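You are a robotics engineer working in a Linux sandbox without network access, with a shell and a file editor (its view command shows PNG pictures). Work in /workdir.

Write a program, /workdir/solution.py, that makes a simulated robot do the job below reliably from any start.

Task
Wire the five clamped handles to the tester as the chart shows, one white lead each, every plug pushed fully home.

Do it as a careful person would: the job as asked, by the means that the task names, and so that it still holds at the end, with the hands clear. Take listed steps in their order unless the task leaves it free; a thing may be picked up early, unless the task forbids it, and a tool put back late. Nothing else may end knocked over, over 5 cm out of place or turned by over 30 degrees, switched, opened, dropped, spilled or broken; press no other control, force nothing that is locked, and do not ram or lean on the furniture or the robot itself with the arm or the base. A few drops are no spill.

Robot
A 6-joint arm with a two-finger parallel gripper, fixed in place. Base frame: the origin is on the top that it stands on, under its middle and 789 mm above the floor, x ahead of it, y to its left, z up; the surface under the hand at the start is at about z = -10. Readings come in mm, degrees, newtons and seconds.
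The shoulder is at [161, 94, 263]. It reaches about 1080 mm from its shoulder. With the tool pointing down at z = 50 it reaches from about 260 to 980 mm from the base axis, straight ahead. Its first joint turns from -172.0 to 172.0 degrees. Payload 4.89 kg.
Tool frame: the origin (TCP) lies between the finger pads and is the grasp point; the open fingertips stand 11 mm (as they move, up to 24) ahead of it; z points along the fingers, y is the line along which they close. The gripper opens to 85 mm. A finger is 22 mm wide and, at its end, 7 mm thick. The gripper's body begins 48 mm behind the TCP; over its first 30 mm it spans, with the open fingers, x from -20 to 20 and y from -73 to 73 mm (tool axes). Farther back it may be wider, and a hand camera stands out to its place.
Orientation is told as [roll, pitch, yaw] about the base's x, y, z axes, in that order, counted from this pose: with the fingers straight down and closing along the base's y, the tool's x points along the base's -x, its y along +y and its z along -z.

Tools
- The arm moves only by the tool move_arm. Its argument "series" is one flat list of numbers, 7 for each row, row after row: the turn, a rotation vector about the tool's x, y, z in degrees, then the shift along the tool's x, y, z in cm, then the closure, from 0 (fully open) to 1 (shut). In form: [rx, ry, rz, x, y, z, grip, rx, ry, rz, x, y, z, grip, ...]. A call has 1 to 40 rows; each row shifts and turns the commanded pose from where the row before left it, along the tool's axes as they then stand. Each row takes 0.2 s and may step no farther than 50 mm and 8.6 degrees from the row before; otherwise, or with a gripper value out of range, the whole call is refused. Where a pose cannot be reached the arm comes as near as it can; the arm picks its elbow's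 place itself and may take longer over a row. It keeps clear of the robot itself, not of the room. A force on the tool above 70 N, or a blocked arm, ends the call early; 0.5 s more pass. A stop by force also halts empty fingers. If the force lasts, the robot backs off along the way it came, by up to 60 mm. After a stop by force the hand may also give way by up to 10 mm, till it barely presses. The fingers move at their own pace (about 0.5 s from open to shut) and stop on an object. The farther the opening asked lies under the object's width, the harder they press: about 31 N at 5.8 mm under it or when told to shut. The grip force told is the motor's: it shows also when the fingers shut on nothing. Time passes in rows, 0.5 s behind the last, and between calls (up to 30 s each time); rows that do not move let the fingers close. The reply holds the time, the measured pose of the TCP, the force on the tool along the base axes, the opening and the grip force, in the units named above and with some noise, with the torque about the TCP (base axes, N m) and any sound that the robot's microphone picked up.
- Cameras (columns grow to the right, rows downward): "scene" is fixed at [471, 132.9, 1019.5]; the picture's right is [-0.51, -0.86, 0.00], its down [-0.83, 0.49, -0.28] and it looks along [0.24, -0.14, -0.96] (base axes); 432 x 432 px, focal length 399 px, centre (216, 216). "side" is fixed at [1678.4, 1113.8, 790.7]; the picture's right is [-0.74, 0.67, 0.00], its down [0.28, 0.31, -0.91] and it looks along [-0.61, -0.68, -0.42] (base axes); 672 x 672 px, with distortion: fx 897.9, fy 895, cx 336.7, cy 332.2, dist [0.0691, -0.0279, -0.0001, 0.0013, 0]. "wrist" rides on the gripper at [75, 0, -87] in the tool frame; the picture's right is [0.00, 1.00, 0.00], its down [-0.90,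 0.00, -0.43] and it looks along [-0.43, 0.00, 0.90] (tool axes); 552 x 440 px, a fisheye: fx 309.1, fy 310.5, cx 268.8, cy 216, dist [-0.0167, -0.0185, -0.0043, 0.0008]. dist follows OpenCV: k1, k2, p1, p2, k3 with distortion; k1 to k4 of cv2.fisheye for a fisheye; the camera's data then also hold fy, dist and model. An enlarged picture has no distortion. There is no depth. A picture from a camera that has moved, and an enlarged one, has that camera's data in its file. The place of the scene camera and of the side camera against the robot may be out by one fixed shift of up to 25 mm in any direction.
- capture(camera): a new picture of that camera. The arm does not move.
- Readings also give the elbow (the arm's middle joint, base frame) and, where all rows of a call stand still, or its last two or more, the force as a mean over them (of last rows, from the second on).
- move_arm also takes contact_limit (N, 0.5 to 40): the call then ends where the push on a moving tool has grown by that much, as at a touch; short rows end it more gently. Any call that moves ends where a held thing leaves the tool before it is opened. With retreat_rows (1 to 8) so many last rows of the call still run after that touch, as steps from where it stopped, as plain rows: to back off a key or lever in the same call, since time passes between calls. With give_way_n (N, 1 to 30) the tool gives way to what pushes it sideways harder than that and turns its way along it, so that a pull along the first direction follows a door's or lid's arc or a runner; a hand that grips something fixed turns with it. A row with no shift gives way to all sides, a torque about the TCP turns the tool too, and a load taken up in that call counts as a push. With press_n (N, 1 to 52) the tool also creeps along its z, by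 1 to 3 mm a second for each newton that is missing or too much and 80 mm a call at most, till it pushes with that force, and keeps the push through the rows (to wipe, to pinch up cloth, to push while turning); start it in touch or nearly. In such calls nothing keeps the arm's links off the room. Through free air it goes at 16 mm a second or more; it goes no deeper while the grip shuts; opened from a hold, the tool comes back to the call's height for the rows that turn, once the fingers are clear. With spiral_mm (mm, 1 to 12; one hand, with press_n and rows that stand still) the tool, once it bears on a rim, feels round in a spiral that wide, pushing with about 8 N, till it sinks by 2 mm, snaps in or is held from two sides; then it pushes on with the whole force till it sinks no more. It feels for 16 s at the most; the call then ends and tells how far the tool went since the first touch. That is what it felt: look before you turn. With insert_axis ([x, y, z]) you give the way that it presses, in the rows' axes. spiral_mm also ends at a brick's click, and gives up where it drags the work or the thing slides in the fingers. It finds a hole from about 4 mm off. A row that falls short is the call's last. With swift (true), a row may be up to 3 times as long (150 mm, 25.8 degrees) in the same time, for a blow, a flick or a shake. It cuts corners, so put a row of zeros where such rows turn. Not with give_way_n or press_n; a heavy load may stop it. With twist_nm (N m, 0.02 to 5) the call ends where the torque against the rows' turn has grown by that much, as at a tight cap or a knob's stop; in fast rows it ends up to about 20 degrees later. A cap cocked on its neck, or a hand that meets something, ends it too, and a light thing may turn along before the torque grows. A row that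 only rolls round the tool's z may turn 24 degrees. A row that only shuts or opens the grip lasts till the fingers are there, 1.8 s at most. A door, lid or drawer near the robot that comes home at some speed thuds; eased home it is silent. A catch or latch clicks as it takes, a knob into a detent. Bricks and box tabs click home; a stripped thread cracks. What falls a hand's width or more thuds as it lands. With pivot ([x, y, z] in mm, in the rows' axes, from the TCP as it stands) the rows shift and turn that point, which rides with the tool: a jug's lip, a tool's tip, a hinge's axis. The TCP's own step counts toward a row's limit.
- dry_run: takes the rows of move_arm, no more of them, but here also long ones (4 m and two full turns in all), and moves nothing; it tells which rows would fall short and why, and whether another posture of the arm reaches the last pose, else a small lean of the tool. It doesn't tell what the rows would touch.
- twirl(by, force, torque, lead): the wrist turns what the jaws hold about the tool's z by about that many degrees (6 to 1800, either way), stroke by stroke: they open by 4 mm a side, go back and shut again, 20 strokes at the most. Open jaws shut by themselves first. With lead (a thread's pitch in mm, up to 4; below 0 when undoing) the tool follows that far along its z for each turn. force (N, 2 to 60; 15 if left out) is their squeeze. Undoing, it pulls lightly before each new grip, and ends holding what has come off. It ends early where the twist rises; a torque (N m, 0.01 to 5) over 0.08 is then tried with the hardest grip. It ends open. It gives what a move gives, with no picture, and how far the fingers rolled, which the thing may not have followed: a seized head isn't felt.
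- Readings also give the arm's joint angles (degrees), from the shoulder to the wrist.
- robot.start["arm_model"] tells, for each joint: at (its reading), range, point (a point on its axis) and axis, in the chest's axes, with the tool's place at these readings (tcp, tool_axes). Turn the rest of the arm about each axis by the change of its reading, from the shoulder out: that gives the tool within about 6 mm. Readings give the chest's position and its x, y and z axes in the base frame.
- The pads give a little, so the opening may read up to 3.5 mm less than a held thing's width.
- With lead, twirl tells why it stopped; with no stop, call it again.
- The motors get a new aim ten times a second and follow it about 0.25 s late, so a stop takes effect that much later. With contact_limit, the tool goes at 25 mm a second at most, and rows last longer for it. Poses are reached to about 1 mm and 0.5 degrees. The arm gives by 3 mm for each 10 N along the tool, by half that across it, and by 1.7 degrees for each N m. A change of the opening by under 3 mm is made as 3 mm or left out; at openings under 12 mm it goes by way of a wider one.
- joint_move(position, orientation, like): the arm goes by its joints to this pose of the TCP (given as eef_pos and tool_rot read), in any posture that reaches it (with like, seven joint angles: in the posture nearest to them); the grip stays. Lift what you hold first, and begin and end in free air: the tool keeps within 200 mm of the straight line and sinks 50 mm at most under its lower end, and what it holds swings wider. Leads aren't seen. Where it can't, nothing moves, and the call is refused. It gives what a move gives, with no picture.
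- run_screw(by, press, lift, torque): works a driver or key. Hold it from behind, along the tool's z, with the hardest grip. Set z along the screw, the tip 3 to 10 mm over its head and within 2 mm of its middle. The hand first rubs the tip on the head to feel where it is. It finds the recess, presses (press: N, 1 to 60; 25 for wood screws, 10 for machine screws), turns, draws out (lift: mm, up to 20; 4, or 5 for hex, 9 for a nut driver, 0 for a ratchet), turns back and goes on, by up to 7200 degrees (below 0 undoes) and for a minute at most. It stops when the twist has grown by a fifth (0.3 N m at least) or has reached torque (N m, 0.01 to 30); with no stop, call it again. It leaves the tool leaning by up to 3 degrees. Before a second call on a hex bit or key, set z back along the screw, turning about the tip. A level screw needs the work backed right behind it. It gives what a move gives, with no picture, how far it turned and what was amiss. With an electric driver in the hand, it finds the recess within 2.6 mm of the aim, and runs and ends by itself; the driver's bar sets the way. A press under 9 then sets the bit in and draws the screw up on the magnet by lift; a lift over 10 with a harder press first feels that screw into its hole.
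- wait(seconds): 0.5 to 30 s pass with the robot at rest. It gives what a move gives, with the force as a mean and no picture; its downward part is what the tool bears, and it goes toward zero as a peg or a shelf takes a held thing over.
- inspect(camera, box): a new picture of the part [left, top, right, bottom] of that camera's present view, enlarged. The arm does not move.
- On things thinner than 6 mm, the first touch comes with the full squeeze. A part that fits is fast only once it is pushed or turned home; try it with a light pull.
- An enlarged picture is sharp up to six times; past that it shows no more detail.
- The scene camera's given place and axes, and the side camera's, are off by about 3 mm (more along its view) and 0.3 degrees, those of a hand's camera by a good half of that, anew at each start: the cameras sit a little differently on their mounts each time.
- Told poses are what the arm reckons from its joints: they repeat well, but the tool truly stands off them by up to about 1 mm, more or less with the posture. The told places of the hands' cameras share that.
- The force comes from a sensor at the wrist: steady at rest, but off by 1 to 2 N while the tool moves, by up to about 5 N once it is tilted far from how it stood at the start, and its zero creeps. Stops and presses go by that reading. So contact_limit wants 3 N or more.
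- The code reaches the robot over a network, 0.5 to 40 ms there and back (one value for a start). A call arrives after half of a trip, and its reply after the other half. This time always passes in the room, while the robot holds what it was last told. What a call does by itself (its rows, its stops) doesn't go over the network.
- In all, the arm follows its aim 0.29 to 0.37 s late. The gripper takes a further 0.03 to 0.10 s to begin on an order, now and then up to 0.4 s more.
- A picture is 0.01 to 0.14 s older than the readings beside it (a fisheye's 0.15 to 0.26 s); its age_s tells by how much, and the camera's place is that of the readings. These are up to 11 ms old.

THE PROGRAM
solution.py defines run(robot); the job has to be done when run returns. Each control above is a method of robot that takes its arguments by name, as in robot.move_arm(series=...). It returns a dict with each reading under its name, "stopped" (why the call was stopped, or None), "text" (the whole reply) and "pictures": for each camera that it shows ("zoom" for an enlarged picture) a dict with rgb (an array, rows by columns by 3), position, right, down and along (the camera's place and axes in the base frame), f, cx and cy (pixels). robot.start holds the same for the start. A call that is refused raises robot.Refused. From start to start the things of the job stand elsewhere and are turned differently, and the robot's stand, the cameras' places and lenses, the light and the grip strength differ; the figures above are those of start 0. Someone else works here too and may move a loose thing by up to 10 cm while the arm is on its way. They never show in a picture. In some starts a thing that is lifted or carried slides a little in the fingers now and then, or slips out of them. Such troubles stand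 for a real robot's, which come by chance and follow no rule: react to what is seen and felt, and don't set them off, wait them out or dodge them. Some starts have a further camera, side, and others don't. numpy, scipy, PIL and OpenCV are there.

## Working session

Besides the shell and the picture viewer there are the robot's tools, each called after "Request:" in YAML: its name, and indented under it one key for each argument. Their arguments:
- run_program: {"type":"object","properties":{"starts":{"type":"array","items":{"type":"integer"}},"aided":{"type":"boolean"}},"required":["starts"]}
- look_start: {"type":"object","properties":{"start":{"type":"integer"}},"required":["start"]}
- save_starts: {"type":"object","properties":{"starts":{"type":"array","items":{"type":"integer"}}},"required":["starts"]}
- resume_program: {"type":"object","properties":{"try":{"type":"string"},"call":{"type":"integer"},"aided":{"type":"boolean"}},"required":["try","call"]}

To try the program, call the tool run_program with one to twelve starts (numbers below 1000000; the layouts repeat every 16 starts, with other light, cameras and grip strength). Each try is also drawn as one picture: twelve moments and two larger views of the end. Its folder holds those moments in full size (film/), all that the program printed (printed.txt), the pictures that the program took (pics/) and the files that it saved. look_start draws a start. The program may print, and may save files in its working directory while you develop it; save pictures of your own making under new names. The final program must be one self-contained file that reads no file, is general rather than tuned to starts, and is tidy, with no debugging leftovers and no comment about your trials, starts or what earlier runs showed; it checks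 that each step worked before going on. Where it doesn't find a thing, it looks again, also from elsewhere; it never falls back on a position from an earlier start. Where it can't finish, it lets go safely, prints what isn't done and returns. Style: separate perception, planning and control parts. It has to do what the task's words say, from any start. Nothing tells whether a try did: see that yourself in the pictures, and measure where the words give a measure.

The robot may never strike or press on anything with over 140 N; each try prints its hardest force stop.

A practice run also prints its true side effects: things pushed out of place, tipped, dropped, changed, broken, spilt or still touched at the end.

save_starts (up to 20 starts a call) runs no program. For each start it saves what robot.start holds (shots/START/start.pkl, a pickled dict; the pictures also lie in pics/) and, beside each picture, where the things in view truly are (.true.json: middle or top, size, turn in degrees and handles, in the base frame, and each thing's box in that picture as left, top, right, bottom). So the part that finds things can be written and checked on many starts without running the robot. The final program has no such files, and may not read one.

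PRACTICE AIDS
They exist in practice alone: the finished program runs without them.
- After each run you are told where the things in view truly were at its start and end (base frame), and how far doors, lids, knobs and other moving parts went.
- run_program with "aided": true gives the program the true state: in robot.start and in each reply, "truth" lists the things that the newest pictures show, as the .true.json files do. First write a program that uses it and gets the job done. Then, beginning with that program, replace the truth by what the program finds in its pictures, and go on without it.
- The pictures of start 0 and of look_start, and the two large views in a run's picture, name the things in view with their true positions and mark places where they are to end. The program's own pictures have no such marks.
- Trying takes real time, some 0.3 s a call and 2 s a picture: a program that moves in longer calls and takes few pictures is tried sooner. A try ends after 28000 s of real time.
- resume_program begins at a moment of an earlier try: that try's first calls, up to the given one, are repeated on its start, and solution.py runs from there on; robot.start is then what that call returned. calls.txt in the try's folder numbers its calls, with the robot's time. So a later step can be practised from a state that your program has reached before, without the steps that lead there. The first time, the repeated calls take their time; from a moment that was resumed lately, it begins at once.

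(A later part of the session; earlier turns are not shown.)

```bash
cd /workdir && cat dev/p5_plan.py dev/p5b_grasp.py
```

```text
class Workspace:
    """Knows what the arm must keep clear of, and finds ways through it."""

    def __init__(self, kinematics, bench):
        self.kinematics, self.bench = kinematics, bench
        self.fixtures = bench.fixtures()
        self.plugs = []
        self.cords = np.zeros((0, 3))

    def distance(self, points):
        """How far points are from the fixed things."""
        return np.min([box.distance(points) for box in self.fixtures + self.plugs], axis=0)

    def add_lead(self, port, handle):
        """Notes a wired lead: its plugs, and the likely arch of its cord."""
        self.plugs += [Box(Pose(socket, self.bench.R), (-4, -4, 0), (4, 4, 35))
                       for socket in (port, handle)]
        share = np.linspace(0, 1, 9)[:, None]
        arch = np.linspace(port, handle, 9) + (30 + 320 * share * (1 - share)) * UP
        self.cords = np.vstack([self.cords, arch])

    def cord_space(self):
        if not len(self.cords):
            return []
        cords = self.bench.local(self.cords)
        return [Box(self.bench, cords.min(0) - 30, cords.max(0) + 30)]

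    def room(self, poses, opening):
        """For each pose: the room to spare from fixed things, from the robot itself and from
        the joints' ends (under 0: not allowed), and the room from plugged-in cords."""
        places, axes = np.array([q.p for q in poses]), np.array([q.R for q in poses])
        joints, wrist, forearm, trunk = self.kinematics.solve(places, axes)
        low, high = self.kinematics.limits.T
        play = np.minimum(joints - np.maximum(low + 4, [-180, -90, 16, -90, 20, -180]),
                          np.minimum(high - 4, [180, 120, 153, 240, 158, 180]) - joints)
        hand = np.tile(hand_balls(opening), (len(poses), 1, 1))
        hand[..., :3] = places[:, None] + hand[..., :3] @ axes.transpose(0, 2, 1)
        arm = np.concatenate([wrist, forearm, trunk[:, :9]], axis=1)

        def apart(a, b):
            return (norm(a[:, :, None, :3] - b[:, None, :, :3])
                    - a[:, :, None, 3] - b[:, None, :, 3]).min((1, 2))

        fixed = np.min([3 * play.min(1), apart(hand, forearm[:, 2:]) - 4,
                        apart(hand, trunk) - 15, apart(wrist[:, :5], trunk) - 25,
                        (self.distance(hand[..., :3]) - 1.15 * hand[..., 3]).min(1),
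                        (self.distance(arm[..., :3]) - arm[..., 3]).min(1) - 8], axis=0)
        if not len(self.cords):
            return fixed, np.full(len(poses), 500.0)
        cords = np.pad(self.cords, ((0, 0), (0, 1)))[None]
        return fixed, apart(np.concatenate([hand, wrist, forearm[:, :8]], axis=1), cords)

    def sweep(self, stations, step):
        """Rows through the stations' places. The fingers' direction changes evenly between
        stations, and so does the last joint, which therefore never runs into its ends."""
        def rolls(poses):
            return self.kinematics.solve(np.array([q.p for q in poses]),
                                         np.array([q.R for q in poses]))[0][:, 5]

        rows = []
        for a, b in zip(stations, stations[1:]):
            first, last = rolls([a, b])
            count = int(max(norm(b.p - a.p) / step, norm(a.turn_to(b)) / 8)) + 1
            while True:
                shares = np.arange(1, count + 1) / count
                leg = [Pose(a.p + s * (b.p - a.p),
                            axes_from((1 - s) * a.R[:, 2] + s * b.R[:, 2], [1, 0, 0]))
                       for s in shares]
                wanted = first + shares * (last - first)
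                leg = [Pose(q.p, q.R @ turn(UP, miss)) for q, miss in zip(leg, wanted - rolls(leg))]
                widest = max(norm(q.turn_to(r)) for q, r in zip([a] + leg, leg))
                if widest < 8.4 or count > 150:
                    break
                count = int(count * widest / 8.2) + 1
            rows += leg
        return rows

    def way(self, start, goal, opening, step=45.0):
        """A clear way as rows: straight if it can be, else by a rise. None if there is none."""
        ends = self.room([start, goal], opening)
        if ends[0][1] < 0:
            return None
        best, least = None, np.inf
        heights = [None] + [self.bench.p[2] + z for z in (120, 200, 290, 350, 420)]
        for height, aside in itertools.product(heights, (0, 1, 2)):
            stations = [start, goal]
            if height is not None:
                stations[1:1] = [self.within_reach(q.shifted(UP * (height - q.p[2])), opening)
                                 for q in (start, goal) if q.p[2] < height - 5]
            if aside:
                at = 1 + (height is not None and start.p[2] < height - 5)
                leg = self.sweep(stations[at - 1:at + 1], 45.0)
                middle = leg[len(leg) // 2]
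                place = self.bench.local(middle.p)
                place[:2] = np.clip(place[0], -170, 120), (place[1], 130)[aside - 1]
                stations.insert(at, Pose(self.bench.world(place), axes_from(-UP, middle.R[:, 0])))
            length = sum(norm(a.p - b.p) for a, b in zip(stations, stations[1:]))
            if length >= least:
                continue
            rows = self.sweep(stations, 20.0)
            fixed, cords = self.room(rows, opening)
            if fixed.min() < min(0, ends[0].min() - 1):
                continue
            away = np.array([[norm(q.p - end.p) for end in (start, goal)] for q in rows])
            tight = np.minimum((ends[0] + 0.2 * away).min(1), 18) - fixed
            brush = np.minimum((ends[1] + 0.2 * away).min(1), 35) - cords
            cost = length + 40 * max(tight.max(), 0) + 25 * max(brush.max(), 0)
            if cost < least:
                best, least = stations, cost
        return best and self.sweep(best, step)

    def within_reach(self, pose, opening):
        """The pose, drawn in towards the robot as far as the arm's length demands."""
        inward = -unit(level(pose.p))
        poses = [pose.shifted(inward * by) for by in range(0, 200, 10)]
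        joints = self.kinematics.solve(np.array([q.p for q in poses]),
                                       np.array([q.R for q in poses]))[0]
        return poses[int(np.argmax(joints[:, 2] > 22))]

    def viewpoints(self, points, distance, opening, start, used=()):
        """Tool poses that show the points from above, the best first: those that hide few of
        them, need little turning from the start and differ from the used poses."""
        target = points.mean(0)
        sight = turn([0, 1, 0], -CLEAR_SIGHT)[:, 2]
        poses, costs = [], []
        for tilt, side in [(0, 0), *itertools.product((12, 24, 36), range(0, 360, 45))]:
            lean = turn(self.bench.R @ heading(side), tilt)
            for yaw in range(0, 360, 30):
                axes = lean @ turn(UP, yaw) @ self.bench.R @ TOOL_DOWN @ turn([0, 1, 0], CLEAR_SIGHT)
                poses.append(pose_with(CAMERA_MOUNT.p + distance * sight, target, axes))
                costs.append((tilt / 12) ** 2)
        fixed, cords = self.room(poses, opening)
        screens, ranked = self.fixtures + self.cord_space(), []
        for pose, cost, spare in zip(poses, costs, np.minimum(fixed, cords - 15)):
            if spare < 12:
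                continue
            camera = pose.carrying(CAMERA_MOUNT)
            local = camera.local(points)
            hidden = np.any([box.hides(camera.p, points)
                             for box in screens + hand_screens(pose, opening)], axis=0)
            hidden |= np.any(np.abs(local[:, :2]) > local[:, 2:] * [1.0, 0.72], axis=1)
            alike = sum(max(0, 1 - norm(camera.p - old.world(CAMERA_MOUNT.p)) / (0.4 * distance))
                        for old in used)
            ranked.append((cost + 60 * hidden.mean() + 20 * alike + norm(start.turn_to(pose)) / 60,
                           len(ranked), pose))
        return [pose for *_, pose in sorted(ranked)]


# ---- grasps and routes ---------------------------------------------------------------

OPENING = 26.0
WIDE_OPENING = 44.0     # a plug that turns as it is let go cannot wedge in this
SLANT = 45.0            # a plug is plugged in with the fingers at this angle to its pin
LANE = 110.0            # leads are laid out along this line in front of the tester
LANE_END = -360.0       # and no nearer to the robot than this
HOVER = 12.0            # a pin is brought this close over its socket before it is aimed
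HANGING = 430.0         # held this high, a lead hangs free
# Where across the lane, and under which headings, a lead's first and second plug are put down.
HEAD_BERTHS = [(LANE + out, angle) for angle in (-55, -75, -40) for out in (-8, 2, 12)]
TAIL_BERTHS = [(LANE + out, angle) for angle in (-140, -120, -160) for out in (7, 15, -3)]
NEAR_HALF = ((-480, -115), (25, FRONT))
FAR_HALF = ((-25, -150), (434, FRONT))


def spread(bench, area, count=9):
    """A grid of points over an area of the top."""
    xs, ys = np.linspace(*area, count).T
    return bench.world([(x, y, PLUG_WIDTH / 2) for x in xs for y in ys])


def open_ground(bench, area):
    """Points of an area where leads can lie."""
    points = spread(bench, area, 12)
    x, y, _ = bench.local(points).T
    return points[(np.abs(x) > 175) | (y > 60)]


def fingers_at(pitch, lean=0.0, opening=OPENING):
    """The tool's pose, in the frame of a lying plug, with the fingers round its body and their
    lowest corner on the top. They point ahead by pitch and sideways by lean."""
    axes = turn([1, 0, 0], lean) @ turn([0, 1, 0], -pitch) @ np.diag([1.0, -1.0, -1.0])
    corners = np.array([(x, y * (opening / 2 + 7), FINGER_TIP) for x in (-11, 11) for y in (-1, 1)])
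    grip = np.array([-11 * np.clip(pitch / SLANT, -1, 1), 0.0, FINGER_TIP])
    tool = pose_with(grip, ORIGIN.p, axes)
    return tool.shifted(-UP * (tool.world(corners)[:, 2].min() + PLUG_WIDTH / 2))


@dataclass
class Sighting:
    """A plug with the map that shows it, and the other plugs on that map."""
    top: TopMap
    plug: Plug
    others: list

    @classmethod
    def all_on(cls, top):
        plugs = top.plugs()
        return [cls(top, plug, [other for other in plugs if other is not plug]) for plug in plugs]

    def recalling(self, earlier):
        """This sighting with those plugs of an earlier one added that are now out of sight."""
        hidden = [old for old in earlier.others
                  if all(norm(old.p - plug.p) > 9 for plug in [self.plug] + self.others)]
        return Sighting(self.top, self.plug, self.others + hidden)

    def beside(self, hold, width):
        """Points on the other plugs' bodies, and points on anything at all, on either side of a
        thing that runs along the hold's x."""
        ground = hold.world([(x, side * y, 0) for x in range(-24, 25, 2)
                             for y in np.arange(width / 2 + 3, 24) for side in (-1, 1)])
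        covered = np.zeros(len(ground), bool)
        for plug in self.others:
            covered |= np.all(np.abs(plug.local(ground)[:, :2]) < (BODY_END + 1.5, 6.5), axis=1)
        bodies = np.vstack([ground[covered] + z * UP for z in (-2, 2, 5)])
        return bodies, np.vstack([bodies, ground[self.top.whiteness(ground) > 0.6] - UP])


def fingers_meet(points, tool, opening, margin=0.0):
    """Whether the fingers meet the points as they close, or would if they stood lower."""
    x, y, z = tool.local(points + margin * UP).T
    return np.sum((np.abs(x) < 12) & (np.abs(y) < opening / 2 + 7.5) & (z < FINGER_TIP)) > 1


@dataclass
class Grasp:
    """A way to take a lead off the top."""
    tool: Pose
    thing: Pose                 # the plug, or the piece of cord
    width: float
    opening: float
    cost: float
    clearance: float = 1.0      # how far above the top the fingers shut
    slanted: bool = False       # whether the plug can be plugged in with it


def roomiest(space, grasps):
    """The cheapest of the grasps for which the arm has room, or None."""
    if not grasps:
        return None
    fixed, cords = space.room([grasp.tool for grasp in grasps], OPENING)
    above = space.room([grasp.tool.shifted(30 * UP) for grasp in grasps], OPENING)[0]
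    for grasp, spare, cord_room in zip(grasps, np.minimum(fixed, above), cords):
        grasp.cost += np.inf if spare < 1 else max(0, 6 - spare) / 2 + max(0, 25 - cord_room) / 10
    best = min(grasps, key=lambda grasp: grasp.cost)
    return best if best.cost < np.inf else None


def slanted_grasps(sighting):
    """Grasps of a plug's body from behind, which leave its front free."""
    plug, grasps = sighting.plug, []
    clutter = sighting.beside(plug, PLUG_WIDTH)[1]
    for opening, pitch, lean in itertools.product((OPENING, 20), range(-10, 56, 5), (0, 7, -7)):
        tool = plug.carrying(fingers_at(pitch, lean, opening))
        front = plug.resting().local(tool.world([11, 0, FINGER_TIP]))[0]
        tool, miss = tool.shifted((8 - front) * plug.R[:, 0]), abs(pitch - plug.tilt - SLANT)
        if miss < 17 and not fingers_meet(clutter, tool, opening, 4):
            cost = miss / 10 + abs(lean) / 4 + (OPENING - opening) / 6
            grasps.append(Grasp(tool, plug.resting(), PLUG_WIDTH, opening, cost, slanted=True))
    return grasps


def body_grasps(sighting):
    """Grasps of a plug's body for moving it; over a cord beside it the fingers stay higher."""
    plug, grasps = sighting.plug, []
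    bodies, clutter = sighting.beside(plug, PLUG_WIDTH)
    for along, flip, (opening, risk), pitch, lean in itertools.product(
            (0, -1, 1), (0, 180), ((OPENING, 0), (20, 0.5), (17, 3)),
            (0, 15, -15, 30, -30, 45), (0, 7, -7, 14, -14, 21, -21)):
        hold = Pose(plug.world([along * (8 - abs(pitch) / 15), 0, 0]), plug.R @ turn(UP, flip))
        tool = hold.carrying(fingers_at(pitch, lean, opening))
        if not fingers_meet(bodies, tool, opening):
            cluttered = fingers_meet(clutter, tool, opening)
            cost = (abs(along) + flip / 90 + risk + (pitch / 25) ** 2 + (lean / 9) ** 2
                    + abs(lean) * max(opening - 20, 0) / 84 + 2 * cluttered)
            grasps.append(Grasp(tool, plug.resting(), PLUG_WIDTH, opening, cost,
                                1 + CORD_WIDTH * (cluttered and abs(lean) < 14)))
    return grasps


def cord_grasps(sighting):
    """Grasps of a plug's cord: the closer behind it and the more upright, the better."""
    cord, grasps = sighting.plug.cord, []
    for i in range(3, min(len(cord) - 2, 60), 2):
        piece = Pose(cord[i], axes_from(UP, cord[i - 2] - cord[i + 2]))
        clutter = sighting.beside(piece, CORD_WIDTH)[1]
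        for flip, (opening, risk), pitch in itertools.product(
                (0, 180), ((18, 5), (13, 7)), (0, 8, -8)):
            tool = Pose(piece.p, piece.R @ turn(UP, flip)).carrying(fingers_at(pitch, 0, opening))
            if not fingers_meet(clutter, tool, opening, 3):
                cost = i / 4 + flip / 90 + risk + abs(pitch) / 2
                grasps.append(Grasp(tool, piece, CORD_WIDTH, opening, cost, 0.3))
    return grasps


def skew_grasps(sighting):
    """Grasps that turn a plug as they close; they reach farther than the others."""
    plug, grasps = sighting.plug, []
    bodies = sighting.beside(plug, PLUG_WIDTH)[0]
    for skew, flip, pitch, lean in itertools.product(
            (18, -18, 35, -35), (0, 180), (30, -30, 45), (0, 7, -7, 14, -14, 21, -21)):
        opening = 20 + abs(skew) / 4
        hold = Pose(plug.p, plug.R @ turn(UP, skew + flip))
        tool = hold.carrying(fingers_at(pitch, lean, opening))
        if abs(skew) + abs(lean) < 50 and not fingers_meet(bodies, tool, opening):
            grasps.append(Grasp(tool, plug.resting(), PLUG_WIDTH, opening,
                                8 + abs(skew) / 6 + flip / 90 + (lean / 9) ** 2))
    return grasps


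def best_grasp(space, sighting):
    """The best grasp for which there is room, or None."""
    kinds = slanted_grasps, body_grasps, cord_grasps, skew_grasps
    return next(filter(None, (roomiest(space, kind(sighting)) for kind in kinds)), None)


def next_lead(space, sightings, tried):
    """The sighting to fetch next, or None. Leads in the lane come first, then those nearer to
    the robot; the plug should be easy to grasp, and not at a place that was tried in vain."""
    best, least = None, np.inf
    for sighting in sightings:
        grasp, plug = best_grasp(space, sighting), sighting.plug
        if grasp:
            ends = space.bench.local([end.p for end in (plug, plug.partner) if end])
            in_lane = np.abs(ends[:, 0]).min() < 150
            cost = ((-700 if in_lane else space.bench.local(plug.cord)[:, 0].mean()) / 8
                    + grasp.cost + 2 * (not grasp.slanted) + norm(ends[0, :2] - [0, LANE]) / 100
                    + 6 * sum(norm(plug.p - place) < 15 for place in tried) ** 2)
            if cost < least:
                best, least = sighting, cost
    return best


class Routes:
    """Plans where a held plug goes. Stations are (x, y, z, heading, dip) of the plug in bench
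    coordinates; at a dip of 90 the pin points down and the hand is on the heading's side."""

    def __init__(self, space, held):
        self.space, self.bench, self.held = space, space.bench, held
        self.droop = 90 - angle_between(held.R[:, 0], UP)       # the dip under an upright hand

    def tool(self, x, y, z, angle, dip=0.0):
        plug = Pose(np.array([x, y, z], float), turn(UP, angle) @ turn([0, 1, 0], dip))
        return self.bench.carrying(plug).carrying(self.held.inverse())

    def best(self, start, options, ample=False):
        """The rows of the roomiest of several lists of tool poses, the earlier preferred; None
        if none leaves room, or ample room where that is asked for."""
        best, most = None, -np.inf
        for rank, stations in enumerate(options):
            fixed, cords = self.space.room(stations, PLUG_WIDTH)
            if fixed.min() < 0 or (ample and (fixed.min() < 9 or cords.min() < 6)):
                continue
            rows = self.space.sweep([start] + stations, 30.0)
            fixed, cords = self.space.room(rows, PLUG_WIDTH)
            merit = (np.minimum(fixed, 20).mean() + min(fixed.min(), 8)
                     + np.minimum(cords, 30).mean() / 2 - rank / 4)
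            if fixed.min() >= 0 and merit > most:
                best, most = rows, merit
        return best

    def aloft(self, start):
        """Draws a lead out and up until it hangs over the lane."""
        x = np.clip(self.bench.local(start.p)[0], -240, 210)
        outward = np.cross(level(start.p), UP)
        uprights = [turn(UP, yaw) @ axes_from(-UP, start.R[:, 0]) for yaw in (0, 30, -30)]
        return self.best(start, [
            [Pose(self.bench.world([x, LANE + 5, 150]), upright),
             Pose(self.bench.world([x, LANE - 15, HANGING + 20]), turn(outward, lean) @ upright)]
            for upright in uprights for lean in (0, 15, 30, 45)])

    def lay_tail(self, start, x, y, side):
        """Sets the tail of a hanging lead down at this place and draws it along the lane, with
        the pin towards the front edge (side 1) or the tester (side -1). The plug is turned that
        way while the lead still hangs, so that the cord is not twisted."""
        sag = 0.9 * max(self.droop, -25)

        def stations(angle):
            u, v, _ = [x, y, 0] + 55 * heading(angle)
            end = LANE + 3 + 22 * side
            return [self.tool(*station, self.droop) for station in (
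                (u, v, HANGING, angle), (u, v, 350 - sag, angle),
                (x + 130, (v + end) / 2, 295 - sag, angle), (x + 230, end, 190 - sag / 2, 70 * side))]

        return self.best(start, [stations(side * angle) for angle in (40, 55, 70)])

    def to_lane(self, start, x, berths):
        """Takes a plug over a place in the lane where there is room to set it down, as clear of
        the wired cords and as level as can be."""
        for ample, shifts in ((True, (0, 25, -25)), (False, (0, 25, 50, -25))):
            for dip, ahead in itertools.product((0, self.droop / 2, self.droop), shifts):
                options = [[self.tool(x + ahead, y, z, angle, dip) for z in (30, 20, 7)]
                           for y, angle in berths]
                rows = self.best(start, options, ample)
                if rows:
                    return rows[:-1]
        return None

    def to_port(self, start, port):
        """Comes to the port along the row, so that the cord trails clear of it."""
        x, y, z = self.bench.local(port) + (PIN_END + HOVER) * UP
        return self.best(start, [
            [self.tool(x - 45, 70, 190, angle, self.droop), self.tool(x - 45, 5, 140, angle, 80),
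             self.tool(x - 30, y, z + 5, angle, 90), self.tool(x, y, z, angle, 90)]
            for angle in (80, 90, 70, 100)])

    def to_handle(self, start, port, handle):
        """Up in front of the wired leads, over them, and to the handle from behind."""
        x, y, z = self.bench.local(handle) + (PIN_END + HOVER) * UP
        origin = self.bench.local(port)[0]
        options = []
        for angle, height in itertools.product((-90, -80, -100, -70, -60), (290, 320)):
            back_x, back_y, _ = [x, y, 0] + 20 * heading(angle)
            options.append([self.tool(origin - 60, 80, 200, -100),
                            self.tool((origin + x) / 2, -10, 330, angle, 45),
                            self.tool(back_x, back_y, height, angle, 90),
                            self.tool(back_x, back_y, z + 5, angle, 90),
                            self.tool(x, y, z, angle, 90)])
        return self.best(start, options)


def way_out(tool, held):
    """Rows that take the open fingers off a seated plug and out from under its cord."""
    outward = unit(level(tool.carrying(held).R[:, 2]))
    return [tool.shifted(by * outward + 0.5 * by * UP) for by in (8, 20, 40, 65)]


def other_leads(plug, plugs):
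    """The plugs that do not belong to this one's lead, as far as that can be told."""
    others = [other for other in plugs if other not in (plug, plug.partner)]
    ends = [other for other in others if not other.partner and other.cord_length()
            + norm(other.cord[-1] - plug.cord[-1]) + plug.cord_length() < 440]
    return [other for other in others if plug.partner or ends != [other]]


def lane_places(bench, port, plugs):
    """Places along the lane for a port's lead, clear of other leads: for its tail and its head
    while it is taken anew, and for its tail while it is plugged in. That last one lies far off,
    since a slack cord gets under the plug."""
    clutter = np.vstack([np.zeros((0, 3))] + [[plug.p, *plug.cord] for plug in plugs])
    (x, y, _), at = bench.local(clutter).T, bench.local(port)[0]
    x = x[(y > 55) & (np.abs(x) > 165)]
    low, high = max(x[x < 0], default=-450.0), min(x[x >= 0], default=250.0)
    head = min(max(at + 70, low + 350), high - 50, 150)
    tails = np.clip([head - 290, at - 255], min(max(low + 70, LANE_END), -100), -100)
    return tails[0], max(head, -60), tails[1]
```

```bash
cd /workdir && cat dev/p0_head.py dev/p6_ctl.py
```

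```text
"""Wire five clamped handles to the burn-in tester as the chart shows.

Lengths are in mm and angles in degrees; places are in the robot's base frame unless
they are called bench coordinates (see Bench).
"""
import contextlib
import itertools
from dataclasses import dataclass

import cv2
import numpy as np
from scipy import ndimage
from scipy.optimize import least_squares, linear_sum_assignment
from scipy.spatial.transform import Rotation

# ======================================================================================
# Geometry
# ======================================================================================

UP = np.array([0.0, 0.0, 1.0])
TOOL_DOWN = np.diag([-1.0, 1.0, -1.0])


def unit(v):
    v = np.asarray(v, float)
    return v / np.maximum(np.linalg.norm(v, axis=-1, keepdims=True), 1e-12)


def norm(v):
    return np.linalg.norm(v, axis=-1)


def level(v):
    """The horizontal part of a vector."""
    return np.asarray(v, float) * [1.0, 1.0, 0.0]


def turn(axis, degrees):
    return Rotation.from_rotvec(unit(axis) * np.radians(degrees)).as_matrix()


def heading(degrees):
    """Level unit vectors, turned from x about z."""
    angle = np.radians(degrees)
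    return np.stack([np.cos(angle), np.sin(angle), 0 * angle], axis=-1)


def angle_between(a, b):
    return float(np.degrees(np.arccos(np.clip(unit(a) @ unit(b), -1, 1))))


def axes_from(z, x):
    """Right-handed axes with this z, and with x as near to the given one as can be."""
    z = unit(z)
    x = unit(np.asarray(x, float) - z * np.dot(x, z))
    return np.column_stack([x, np.cross(z, x), z])


@dataclass(eq=False)
class Pose:
    """A place p with axes R (as columns)."""
    p: np.ndarray
    R: np.ndarray

    def world(self, points):
        return np.asarray(points, float) @ self.R.T + self.p

    def local(self, points):
        return (np.asarray(points, float) - self.p) @ self.R

    def shifted(self, by):
        return Pose(self.p + by, self.R)

    def carrying(self, other):
        return Pose(self.world(other.p), self.R @ other.R)

    def inverse(self):
        return Pose(-self.p @ self.R, self.R.T)

    def turn_to(self, other):
        """The rotation vector (degrees, own axes) that leads to the other pose's axes."""
        return Rotation.from_matrix(self.R.T @ other.R).as_rotvec(degrees=True)


ORIGIN = Pose(np.zeros(3), np.eye(3))


@dataclass
class Box:
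    """A box between two corners, given in a frame."""
    frame: Pose
    low: tuple
    high: tuple

    def distance(self, points):
        local = self.frame.local(points)
        over = np.maximum(self.low - local, local - self.high)
        return norm(np.maximum(over, 0)) + np.minimum(over.max(-1), 0)

    def hides(self, eye, points, margin=0.0):
        """Whether it cuts the lines of sight from the eye to the points."""
        start = self.frame.local(eye)
        sight = self.frame.local(points) - start + 1e-9
        cuts = (self.low - start - margin) / sight, (self.high - start + margin) / sight
        enter, leave = np.minimum(*cuts).max(-1), np.maximum(*cuts).min(-1)
        return np.maximum(enter, 0) < np.minimum(leave, 1)


def pose_with(point, at, R):
    """The pose with axes R whose own point lies at a given place."""
    return Pose(np.asarray(at, float) - R @ point, R)


def between(a, b, step, degrees, pivot=(0.0, 0.0, 0.0)):
    """Even steps from pose a (left out) to pose b; the pivot goes in a straight line."""
    start, end, rotation = a.world(pivot), b.world(pivot), a.turn_to(b)
    count = max(1, int(np.ceil(max(norm(end - start) / step, norm(rotation) / degrees))))
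    shares = np.arange(1, count + 1) / count
    turns = Rotation.from_rotvec(np.outer(shares, rotation), degrees=True).as_matrix()
    return [pose_with(pivot, start + s * (end - start), a.R @ t) for s, t in zip(shares, turns)]


# ======================================================================================
# Control
# ======================================================================================

FULL_OPENING = 85.0
HARDEST_PUSH = 50.0
HARDEST_TUG = 10.0      # a carried lead that holds back with this force is caught
LINK_TOUCH = "a link of the arm touched something"
# The steps of plugging in: the force, and the angle by which the plug is rocked.
PUSHES = [(32, 0)] * 11 + [(force, rock) for force in (32, 41, HARDEST_PUSH)
                           for rock in (0, 0, 3, 6, 9, 5, 0, -3, -6, -9, -5, 0)]


class Setback(Exception):
    """A step did not work as planned."""


class Snag(Setback):
    """A carried lead held back."""


class Arm:
    """Moves the tool and keeps track of the commanded pose, from which all rows count."""

    def __init__(self, robot):
        self.robot = robot
        self.seated = 0                 # how many plugs are home, by their snaps and pops
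        self.note(robot.start)
        self.aim = self.pose
        self.trail = [self.aim]         # the poses passed since the jaws last moved
        self.opening = min(self.gap, FULL_OPENING)
        self.width = PLUG_WIDTH         # of what the jaws last shut on

    def note(self, reply):
        tilt = Rotation.from_euler("xyz", reply["tool_rot"], degrees=True).as_matrix()
        self.pose = Pose(np.array(reply["eef_pos"], float), tilt @ TOOL_DOWN)
        self.force = np.array(reply["force"], float)
        self.gap = reply["finger_gap"]
        sounds = "".join(line for line in reply["text"].splitlines() if line.startswith("heard"))
        self.seated += sounds.count("snap") - sounds.count("pop")

    def follow(self, poses, still=0, **options):
        """Goes through the poses, one row each; returns why it stopped, or None."""
        poses = list(poses)
        poses += [poses[-1] if poses else self.aim] * still
        closure = 1 - self.opening / FULL_OPENING
        for first in range(0, len(poses), 40):
            series, last = [], self.aim
            for pose in poses[first:first + 40]:
                series += [*last.turn_to(pose), *(last.local(pose.p) / 10), closure]
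                last = pose
            reply = self.robot.move_arm(series=np.round(series, 5).tolist(), **options)
            self.note(reply)
            stopped = "out of reach" if "out of reach" in reply["text"] else reply["stopped"]
            passed = [self.aim] + poses[first:first + 40]
            if stopped:
                off = [norm(q.p - self.pose.p) + norm(q.turn_to(self.pose)) for q in passed]
                passed = passed[:np.argmin(off)] + [self.pose]
            self.trail += passed[:-1]
            self.aim = passed[-1]
            if stopped or "leant on" in reply["text"]:
                return stopped or LINK_TOUCH
        return None

    def travel(self, rows, still=0, **options):
        """Follows planned rows through free air, where any stop is a setback."""
        if not rows:
            raise Setback("there is no clear way for the arm")
        stopped = self.follow(rows, still, **options)
        if stopped:
            raise (Snag if "contact_limit" in options else Setback)(f"the arm stopped: {stopped}")
        if still >= 2:
            self.aim = self.pose

    def carry(self, rows, still=0, **options):
        self.travel(rows, still, **options)
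        if not self.holds():
            raise Setback("the lead slipped in the fingers")

    def go(self, space, goal):
        self.travel(space.way(self.aim, goal, self.opening or self.gap), still=2)

    def line(self, goal, step=40.0):
        return between(self.aim, goal, step, 8.0)

    def shift(self, by, step=40.0, **options):
        self.travel(self.line(self.aim.shifted(by), step), **options)

    def settle(self, goal, tolerance=0.5):
        """Goes to a pose nearby and takes out what the joints' friction leaves over."""
        for _ in range(3):
            self.travel(self.line(goal, 15.0), still=2)
            if norm(self.pose.p - goal.p) < tolerance:
                return

    def feel(self, by, force=4.0):
        """Creeps on until it touches something; returns whether it did."""
        stopped = self.follow(self.line(self.aim.shifted(by), 1.5), contact_limit=force)
        if stopped == LINK_TOUCH:
            raise Setback(stopped)
        return stopped is not None

    def give(self, force):
        """How far the arm yields to a force."""
        along = self.pose.R[:, 2]
        return 0.15 * (force + along * (along @ force))

    def probe(self, axis, rest):
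        """Feels for a hole along an axis of the tool; rest is the force's reading in free air."""
        if not self.follow([], still=2, press_n=9, spiral_mm=6, insert_axis=axis.tolist()):
            self.aim = self.pose.shifted(-self.give(self.force - rest))

    def bear(self, aim, way, rest, limit):
        """Takes one step from this aim towards bearing along the way with the limit, and with no
        force sideways. Returns the load."""
        force = self.force - rest
        wanted = min(max(-force @ way, 6) + 11, limit)
        self.follow(between(self.aim, aim.shifted(self.give(force + wanted * way)), 2, 2), still=1)
        return (rest - self.force) @ way

    def relax(self):
        self.follow(self.line(self.pose, 5), still=1)

    def set_jaws(self, opening):
        self.opening = opening
        self.follow([], still=1)
        self.trail = [self.aim]

    def way_back(self):
        """Rows that retrace the trail, from when it first came here, to just above where the
        jaws closed."""
        rows, places = [self.aim], np.array([pose.p for pose in self.trail + [self.aim]])
        start, end = np.argmax(norm(places - places[0]) > 8), np.argmax(norm(places - places[-1]) < 15)
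        for pose in reversed(self.trail[start:end]):
            if norm(pose.p - rows[-1].p) + norm(pose.turn_to(rows[-1])) > 4:
                rows += between(rows[-1], pose, 45.0, 8.5)
        return rows

    def shut_on(self, width):
        opening, self.width = self.opening, width
        self.set_jaws(0)
        if not self.holds():
            self.set_jaws(opening)
            raise Setback("the fingers did not close on the lead alone")

    def holds(self):
        """Whether the jaws are shut on a thing of the right width, be it across its corners."""
        return self.opening == 0 and self.width - 3 < self.gap < 1.45 * self.width


class HandCamera:
    """Takes enlarged pictures with the camera on the hand."""

    def __init__(self, robot, arm):
        self.robot, self.arm = robot, arm
        self.lens = View(robot.start["pictures"]["wrist"])
        self.correction = ORIGIN

    def view_of(self, points):
        pixels = self.lens.pixels_of(self.arm.pose.carrying(CAMERA_MOUNT).local(points))
        pixels = np.clip(pixels, 0, self.lens.size)
        half = np.clip(np.ptp(pixels, axis=0) / 2 + 4, 46, self.lens.size / 2)
        middle = np.clip((pixels.min(0) + pixels.max(0)) / 2, half, self.lens.size - half)
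        box = [int(edge) for edge in (*(middle - half), *(middle + half))]
        return View(self.robot.inspect(camera="wrist", box=box)["pictures"]["zoom"], self.correction)

    def close_up(self, plug, ahead=26):
        return self.view_of(plug.world([(x, y, 0) for x in (-16, ahead) for y in (-12, 12)]))

    def judge_seat(self, port, plug):
        """Whether a plug sits right down on its port, and whether its cord lies clear of it."""
        view = self.close_up(plug)
        return gap_over_port(view, port, plug) < 1.5, 17 < ring_width(view, port) < 21

    def map_of(self, space, area, cell=1.0):
        (left, back), (right, front) = area
        edges = np.linspace(left, right, int(np.ceil((right - left) / 260)) + 1)
        views = [self.view_of(spread(space.bench, ((a, back), (b, front))))
                 for a, b in zip(edges, edges[1:])]
        screens = (space.fixtures + space.bench.wired_places()
                   + hand_screens(self.arm.pose, self.arm.gap))
        return TopMap(views, space.bench, area, cell, screens)

    def sight_near(self, space, place, within):
        """Looks closely at the plug that should lie at a place."""
        middle = space.bench.local(place)[:2]
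        top = self.map_of(space, (middle - 45 - within, middle + 45 + within), 0.4)
        sighting = min(Sighting.all_on(top), key=lambda s: norm(s.plug.p - place), default=None)
        if sighting is None or norm(sighting.plug.p - place) > within:
            raise Setback("a plug does not lie where it was expected")
        sighting.plug.note_tilt(nose_up(self.close_up(sighting.plug), sighting.plug), top.eye)
        return sighting
```

```bash
cd /workdir && grep -h "ring_width\|gap_over" runs/034_start300005/log.txt | tr '\n' ' '; echo; ls runs/034_start300005 | head -20; ls runs/034_start300005 | wc -l; grep -n "def ring_width" -A28 dev/p*.py | cut -d- -f3-
```

```text
 <gap_over_port @76 0.55    <ring_width @76 23.40    <gap_over_port @115 0.45    <ring_width @115 24.00    <gap_over_port @153 0.39    <ring_width @153 23.30    <gap_over_port @189 0.38    <ring_width @189 23.50    <gap_over_port @227 0.28    <ring_width @227 23.40    <gap_over_port @266 0.29    <ring_width @266 23.20    <gap_over_port @316 0.32    <ring_width @316 19.10    <gap_over_port @402 0.31    <ring_width @402 19.00    <gap_over_port @457 0.36    <ring_width @457 19.10    <gap_over_port @551 0.13    <ring_width @551 19.00    <gap_over_port @616 0.16    <ring_width @616 19.10    <gap_over_port @758 0.30    <ring_width @758 19.10   
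calls.txt
film
film.png
log.txt
pics
poses.txt
printed.txt
rig.pkl
s003_wrist_measure_sockets.pkl
s005_wrist_measure_sockets.pkl
s007_wrist_measure_sockets.pkl
s009_wrist_measure_sockets.pkl
s011_wrist_read_chart.pkl
s013_wrist_look_over.pkl
s014_wrist_look_over.pkl
s016_wrist_look_over.pkl
s017_wrist_look_over.pkl
s019_wrist_pick.pkl
s020_wrist_pick.pkl
s020_wrist_pick.pkl.arg
379
dev/p3_top.py:218:def ring_width(view, port):
    """How wide the dark ring round a plugged port shows. A cord that lies against the plug's foot
    hides a part of it, or widens it with its shadow."""
    upright, cell = Pose(port, axes_from(level(view.pose.p - port), -UP)), 0.1
    image = face_on(view, upright, np.arange(-8, 9, cell), np.arange(-15, 15, cell), 0.0).mean(-1)
    darkest, usual = np.percentile(image[60:-60, 50:130], [2, 75])
    patches = ndimage.label(image < min(0.6 * darkest + 0.4 * usual, 0.7 * usual))[0]
    ring = patches == 1 + np.bincount(patches[60:-60, 60:110].ravel(), minlength=2)[1:].argmax()
    return cell * len(np.trim_zeros(ring.sum(1) * cell > 0.3))
```

```bash
cd /workdir && cat dev/dbg.py | head -120; cat dev/m.py
```

```text
# ------------------------------------------------------------------ development harness
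import pickle, time, builtins, functools, sys
np.set_printoptions(precision=1, suppress=True, linewidth=200)
def print(*a):
    if str(a[0]).startswith(('Not done',)): builtins.print(*a)
    with open('log.txt', 'a') as f: builtins.print(*a, file=f)
SKIP = ('t', 'eef_pos', 'tool_rot', 'force', 'moment', 'finger_gap', 'grip_force', 'joint angles', 'elbow', 'mean force', 'stops so far', 'hardest press of base, trunk or arm so far', 'chest position', 'chest axes', "joints allow a turn about the tool's z of")
class Spy:
    me = None; job = None
    def __init__(s, r):
        s.r = r; s.start = r.start; s.Refused = r.Refused; s.n = 0; s.last = r.start; s.t0 = time.time(); s.tag = ''; s.truth = r.start.get('truth'); Spy.me = s; s.cams = {}
        pickle.dump(r.start, open('start.pkl', 'wb'))
    def __getattr__(s, name):
        f = getattr(s.r, name)
        def g(**kw):
            rep = f(**kw); s.n += 1
            if rep.get('truth') is not None: s.truth = rep['truth']
            if name in ('inspect', 'capture'):
                pic = dict(list(rep['pictures'].values())[0]); pic['rgb'] = np.array(pic['rgb']); pic['truth'] = rep.get('truth'); pic['kw'] = kw
                pic['reading'] = {k: s.last.get(k) for k in ('eef_pos', 'tool_rot', 'finger_gap', 'joint angles', 't')}
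                fr = sys._getframe(1)
                while fr.f_code.co_name in ('view_of', 'map_of', 'map_round', 'sight_near', 'close_up', 'judge_seat', '<listcomp>', 'side', 'w', 'watch'): fr = fr.f_back
                s.file = 's%03d_%s_%s.pkl' % (s.n, kw['camera'], fr.f_code.co_name); pickle.dump(pic, open(s.file, 'wb'))
            elif 'eef_pos' in rep:
                with open('poses.txt', 'a') as h: h.write('%d %s %s\n' % (s.n, rep['eef_pos'], rep['tool_rot']))
                s.last = rep; B = Spy.job and Spy.job.bench or ORIGIN
                extra = [l.split('; the commanded')[0].replace('the force on the tool changed by as much as was asked', 'touch') for l in rep['text'].split('\n') if l.split(':')[0] not in SKIP]
                print('      #%d t%.1f r%.0f n%d' % (s.n, rep['t'], time.time() - s.t0, len(kw.get('series', [])) // 7), kw.get('contact_limit', ''), B.local(rep['eef_pos']), 'F', np.array(rep['force']) @ B.R, 'g', rep['finger_gap'], 'J6', rep['joint angles'][-1], *extra)
            return rep
        return g
    def plugs(s): return [t for t in s.truth or [] if t['name'] == 'white plug']
    def side(s, P, half, cam='side'):
        if cam not in s.cams:
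            try: s.cams[cam] = View(s.start['pictures'].get(cam) or s.capture(camera=cam)['pictures'][cam])
            except Exception: s.cams[cam] = None
        v = s.cams[cam]
        if v is None: return
        half = min(half * v.focal[0] / norm(v.pose.p - P), v.size.min() / 2); u, w = np.clip(v.project(P), half, v.size - half)
        return s.inspect(camera=cam, box=[int(u - half), int(w - half), int(u + half), int(w + half)])
def show(x):
    B = Spy.job and Spy.job.bench or ORIGIN
    if isinstance(x, Plug): return 'P(%.0f,%.0f h%.0f c%d%s)' % (*B.local(x.p)[:2], np.degrees(np.arctan2(*(x.R[:, 0] @ B.R)[1::-1])), 0 if x.cord is None else 3 * len(x.cord), '+' if x.partner else '')
    if isinstance(x, Grasp): return '%s(%.0f,%.0f h%.0f z%s w%d o%d c%d cost%.1f)' % ('SLANT' if x.slanted else 'move', *B.local(x.thing.p)[:2], np.degrees(np.arctan2(*(x.thing.R[:, 0] @ B.R)[1::-1])), x.tool.R[:, 2] @ B.R, x.width, x.opening, x.clearance, x.cost)
    if isinstance(x, Pose): return 'Pose(%s %.1f)' % (x.p, angle_between(x.R[:, 0], UP))
    if isinstance(x, Sighting): return show(x.plug)
    if isinstance(x, (list, tuple)): return '[%d]' % len(x) if len(x) > 12 else '(' + ' '.join(show(y) for y in x) + ')'
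    if isinstance(x, (float, np.floating)): return '%.2f' % x
    if isinstance(x, (np.ndarray, int, str, bool, np.bool_, np.integer, type(None))): return str(x)
    return '.'
DEPTH = [0]
def watch(owner, name, after=None, enter=False, quiet=False):
    f = owner[name] if isinstance(owner, dict) else getattr(owner, name)
    def w(*a, **k):
        pad = ' ' * DEPTH[0]
        if enter: print(pad + '>' + name, '@%d' % Spy.me.n)
        DEPTH[0] += 1; t = time.process_time()
        try: r = f(*a, **k)
        except Setback as e:
            if not hasattr(e, 'told'): e.told = 1; print(pad + '!!SETBACK', name, '@%d' % Spy.me.n, e); overview()
            raise
        finally: DEPTH[0] -= 1
        print(pad + ('><' if quiet else '<') + name, '@%d' % Spy.me.n, '' if r is None and after else show(r), (after and after(a, r)) or '', 'cpu%.1f' % (time.process_time() - t) if time.process_time() - t > 1 and not enter else '')
        return r
    if isinstance(owner, dict): owner[name] = w
    else: setattr(owner, name, w)
def overview(*_):
    if Spy.job and PICTURES:
        Spy.me.side(Spy.job.bench.world([0, 0, 130]), 330); Spy.me.side(Spy.job.bench.world([0, 0, 80]), 330, 'scene')
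def true_plug(a, r):
    plug = a[1]; pickle.dump((plug.p, plug.R, r), open(Spy.me.file + '.arg', 'wb'))
    T = Spy.me.plugs()
    if T: t = min(T, key=lambda t: norm(plug.p - t['centre'])); return 'TRUE %s tilt %s' % (plug.local(t['centre']), t.get('tilt'))
def keep(a, r):
    c = a[0].camera.correction; pickle.dump((r[1], r[2], c.p, c.R), open('rig.pkl', 'wb'))
    return '%s %s' % (r[0].bench.local(r[2])[:, 0], c.p)
PICTURES = True
for n in ('nose_up', 'plug_advance'): watch(globals(), n, true_plug)
watch(globals(), 'next_lead')
watch(globals(), 'gap_over_port', lambda a, r: pickle.dump((a[1], a[2].p, a[2].R, r), open(Spy.me.file + '.gap', 'wb')))
watch(globals(), 'ring_width')
watch(Surveyor, 'survey', keep)
for n in ('look_over', 'find_free_end'): watch(Job, n)
for n in ('pick', 'put_down', 'find_socket', 'regrip', 'unplug', 'let_go'): watch(Hand, n, quiet=True)
watch(Hand, 'close_on', lambda a, r: show(a[1]) + ' ' + show(a[0].held))
watch(Hand, 'push_home', lambda a, r: 'seated %d tip %s' % (a[0].arm.seated, -a[0].arm.pose.carrying(a[0].held).shifted(-PIN_END * UP).local(a[1])))
watch(Job, 'lay_out', lambda a, r: 'x%.0f side %d tail %s' % (a[1], a[2], a[0].bench.local(a[0].tail)[:2]), True)
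for n in ('wire', 'connect_port', 'connect_handle', 'pick_loose_lead'): watch(Job, n, enter=True, quiet=True)
watch(Hand, 'plug_in', overview, True, quiet=True)
watch(Job, 'withdraw', overview)
_init = Job.__init__
def init(self, *a): Spy.job = self; _init(self, *a)
Job.__init__ = init
_run = run
def run(robot): _run(Spy(robot))
#!/usr/bin/env python3
"""montage: m.py out cols size files..."""
import sys,cv2,numpy as np,pickle,os
out,cols,size=sys.argv[1],int(sys.argv[2]),int(sys.argv[3])
ims=[]
for f in sys.argv[4:]:
    im=pickle.load(open(f,'rb'))['rgb'][:,:,::-1].copy() if f.endswith('.pkl') else cv2.imread(f)
    s=size/max(im.shape[:2]); im=cv2.resize(im,None,fx=s,fy=s,interpolation=cv2.INTER_AREA if s<1 else cv2.INTER_CUBIC)
    cv2.putText(im,os.path.basename(f)[:-4],(3,14),0,0.45,(0,255,255),1)
    ims.append(im)
H=max(i.shape[0] for i in ims); W=max(i.shape[1] for i in ims)
ims=[np.pad(i,((0,H-i.shape[0]),(0,W-i.shape[1]),(0,0))) for i in ims]
while len(ims)%cols: ims.append(np.zeros_like(ims[0]))
cv2.imwrite(out,np.vstack([np.hstack(ims[i:i+cols]) for i in range(0,len(ims),cols)]))
```

```bash
cd /workdir && R=runs/034_start300005; ls $R/*.gap | head -20; python3 dev/m.py v/a.png 3 420 $R/s076_*.pkl $R/s115_*.pkl $R/s316_*.pkl
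```

```text
runs/034_start300005/s076_wrist_wire.pkl.gap
runs/034_start300005/s115_wrist_wire.pkl.gap
runs/034_start300005/s153_wrist_wire.pkl.gap
runs/034_start300005/s189_wrist_wire.pkl.gap
runs/034_start300005/s227_wrist_wire.pkl.gap
runs/034_start300005/s266_wrist_wire.pkl.gap
runs/034_start300005/s316_wrist_wire.pkl.gap
runs/034_start300005/s402_wrist_wire.pkl.gap
runs/034_start300005/s457_wrist_wire.pkl.gap
runs/034_start300005/s551_wrist_wire.pkl.gap
runs/034_start300005/s616_wrist_wire.pkl.gap
runs/034_start300005/s758_wrist_wire.pkl.gap
```

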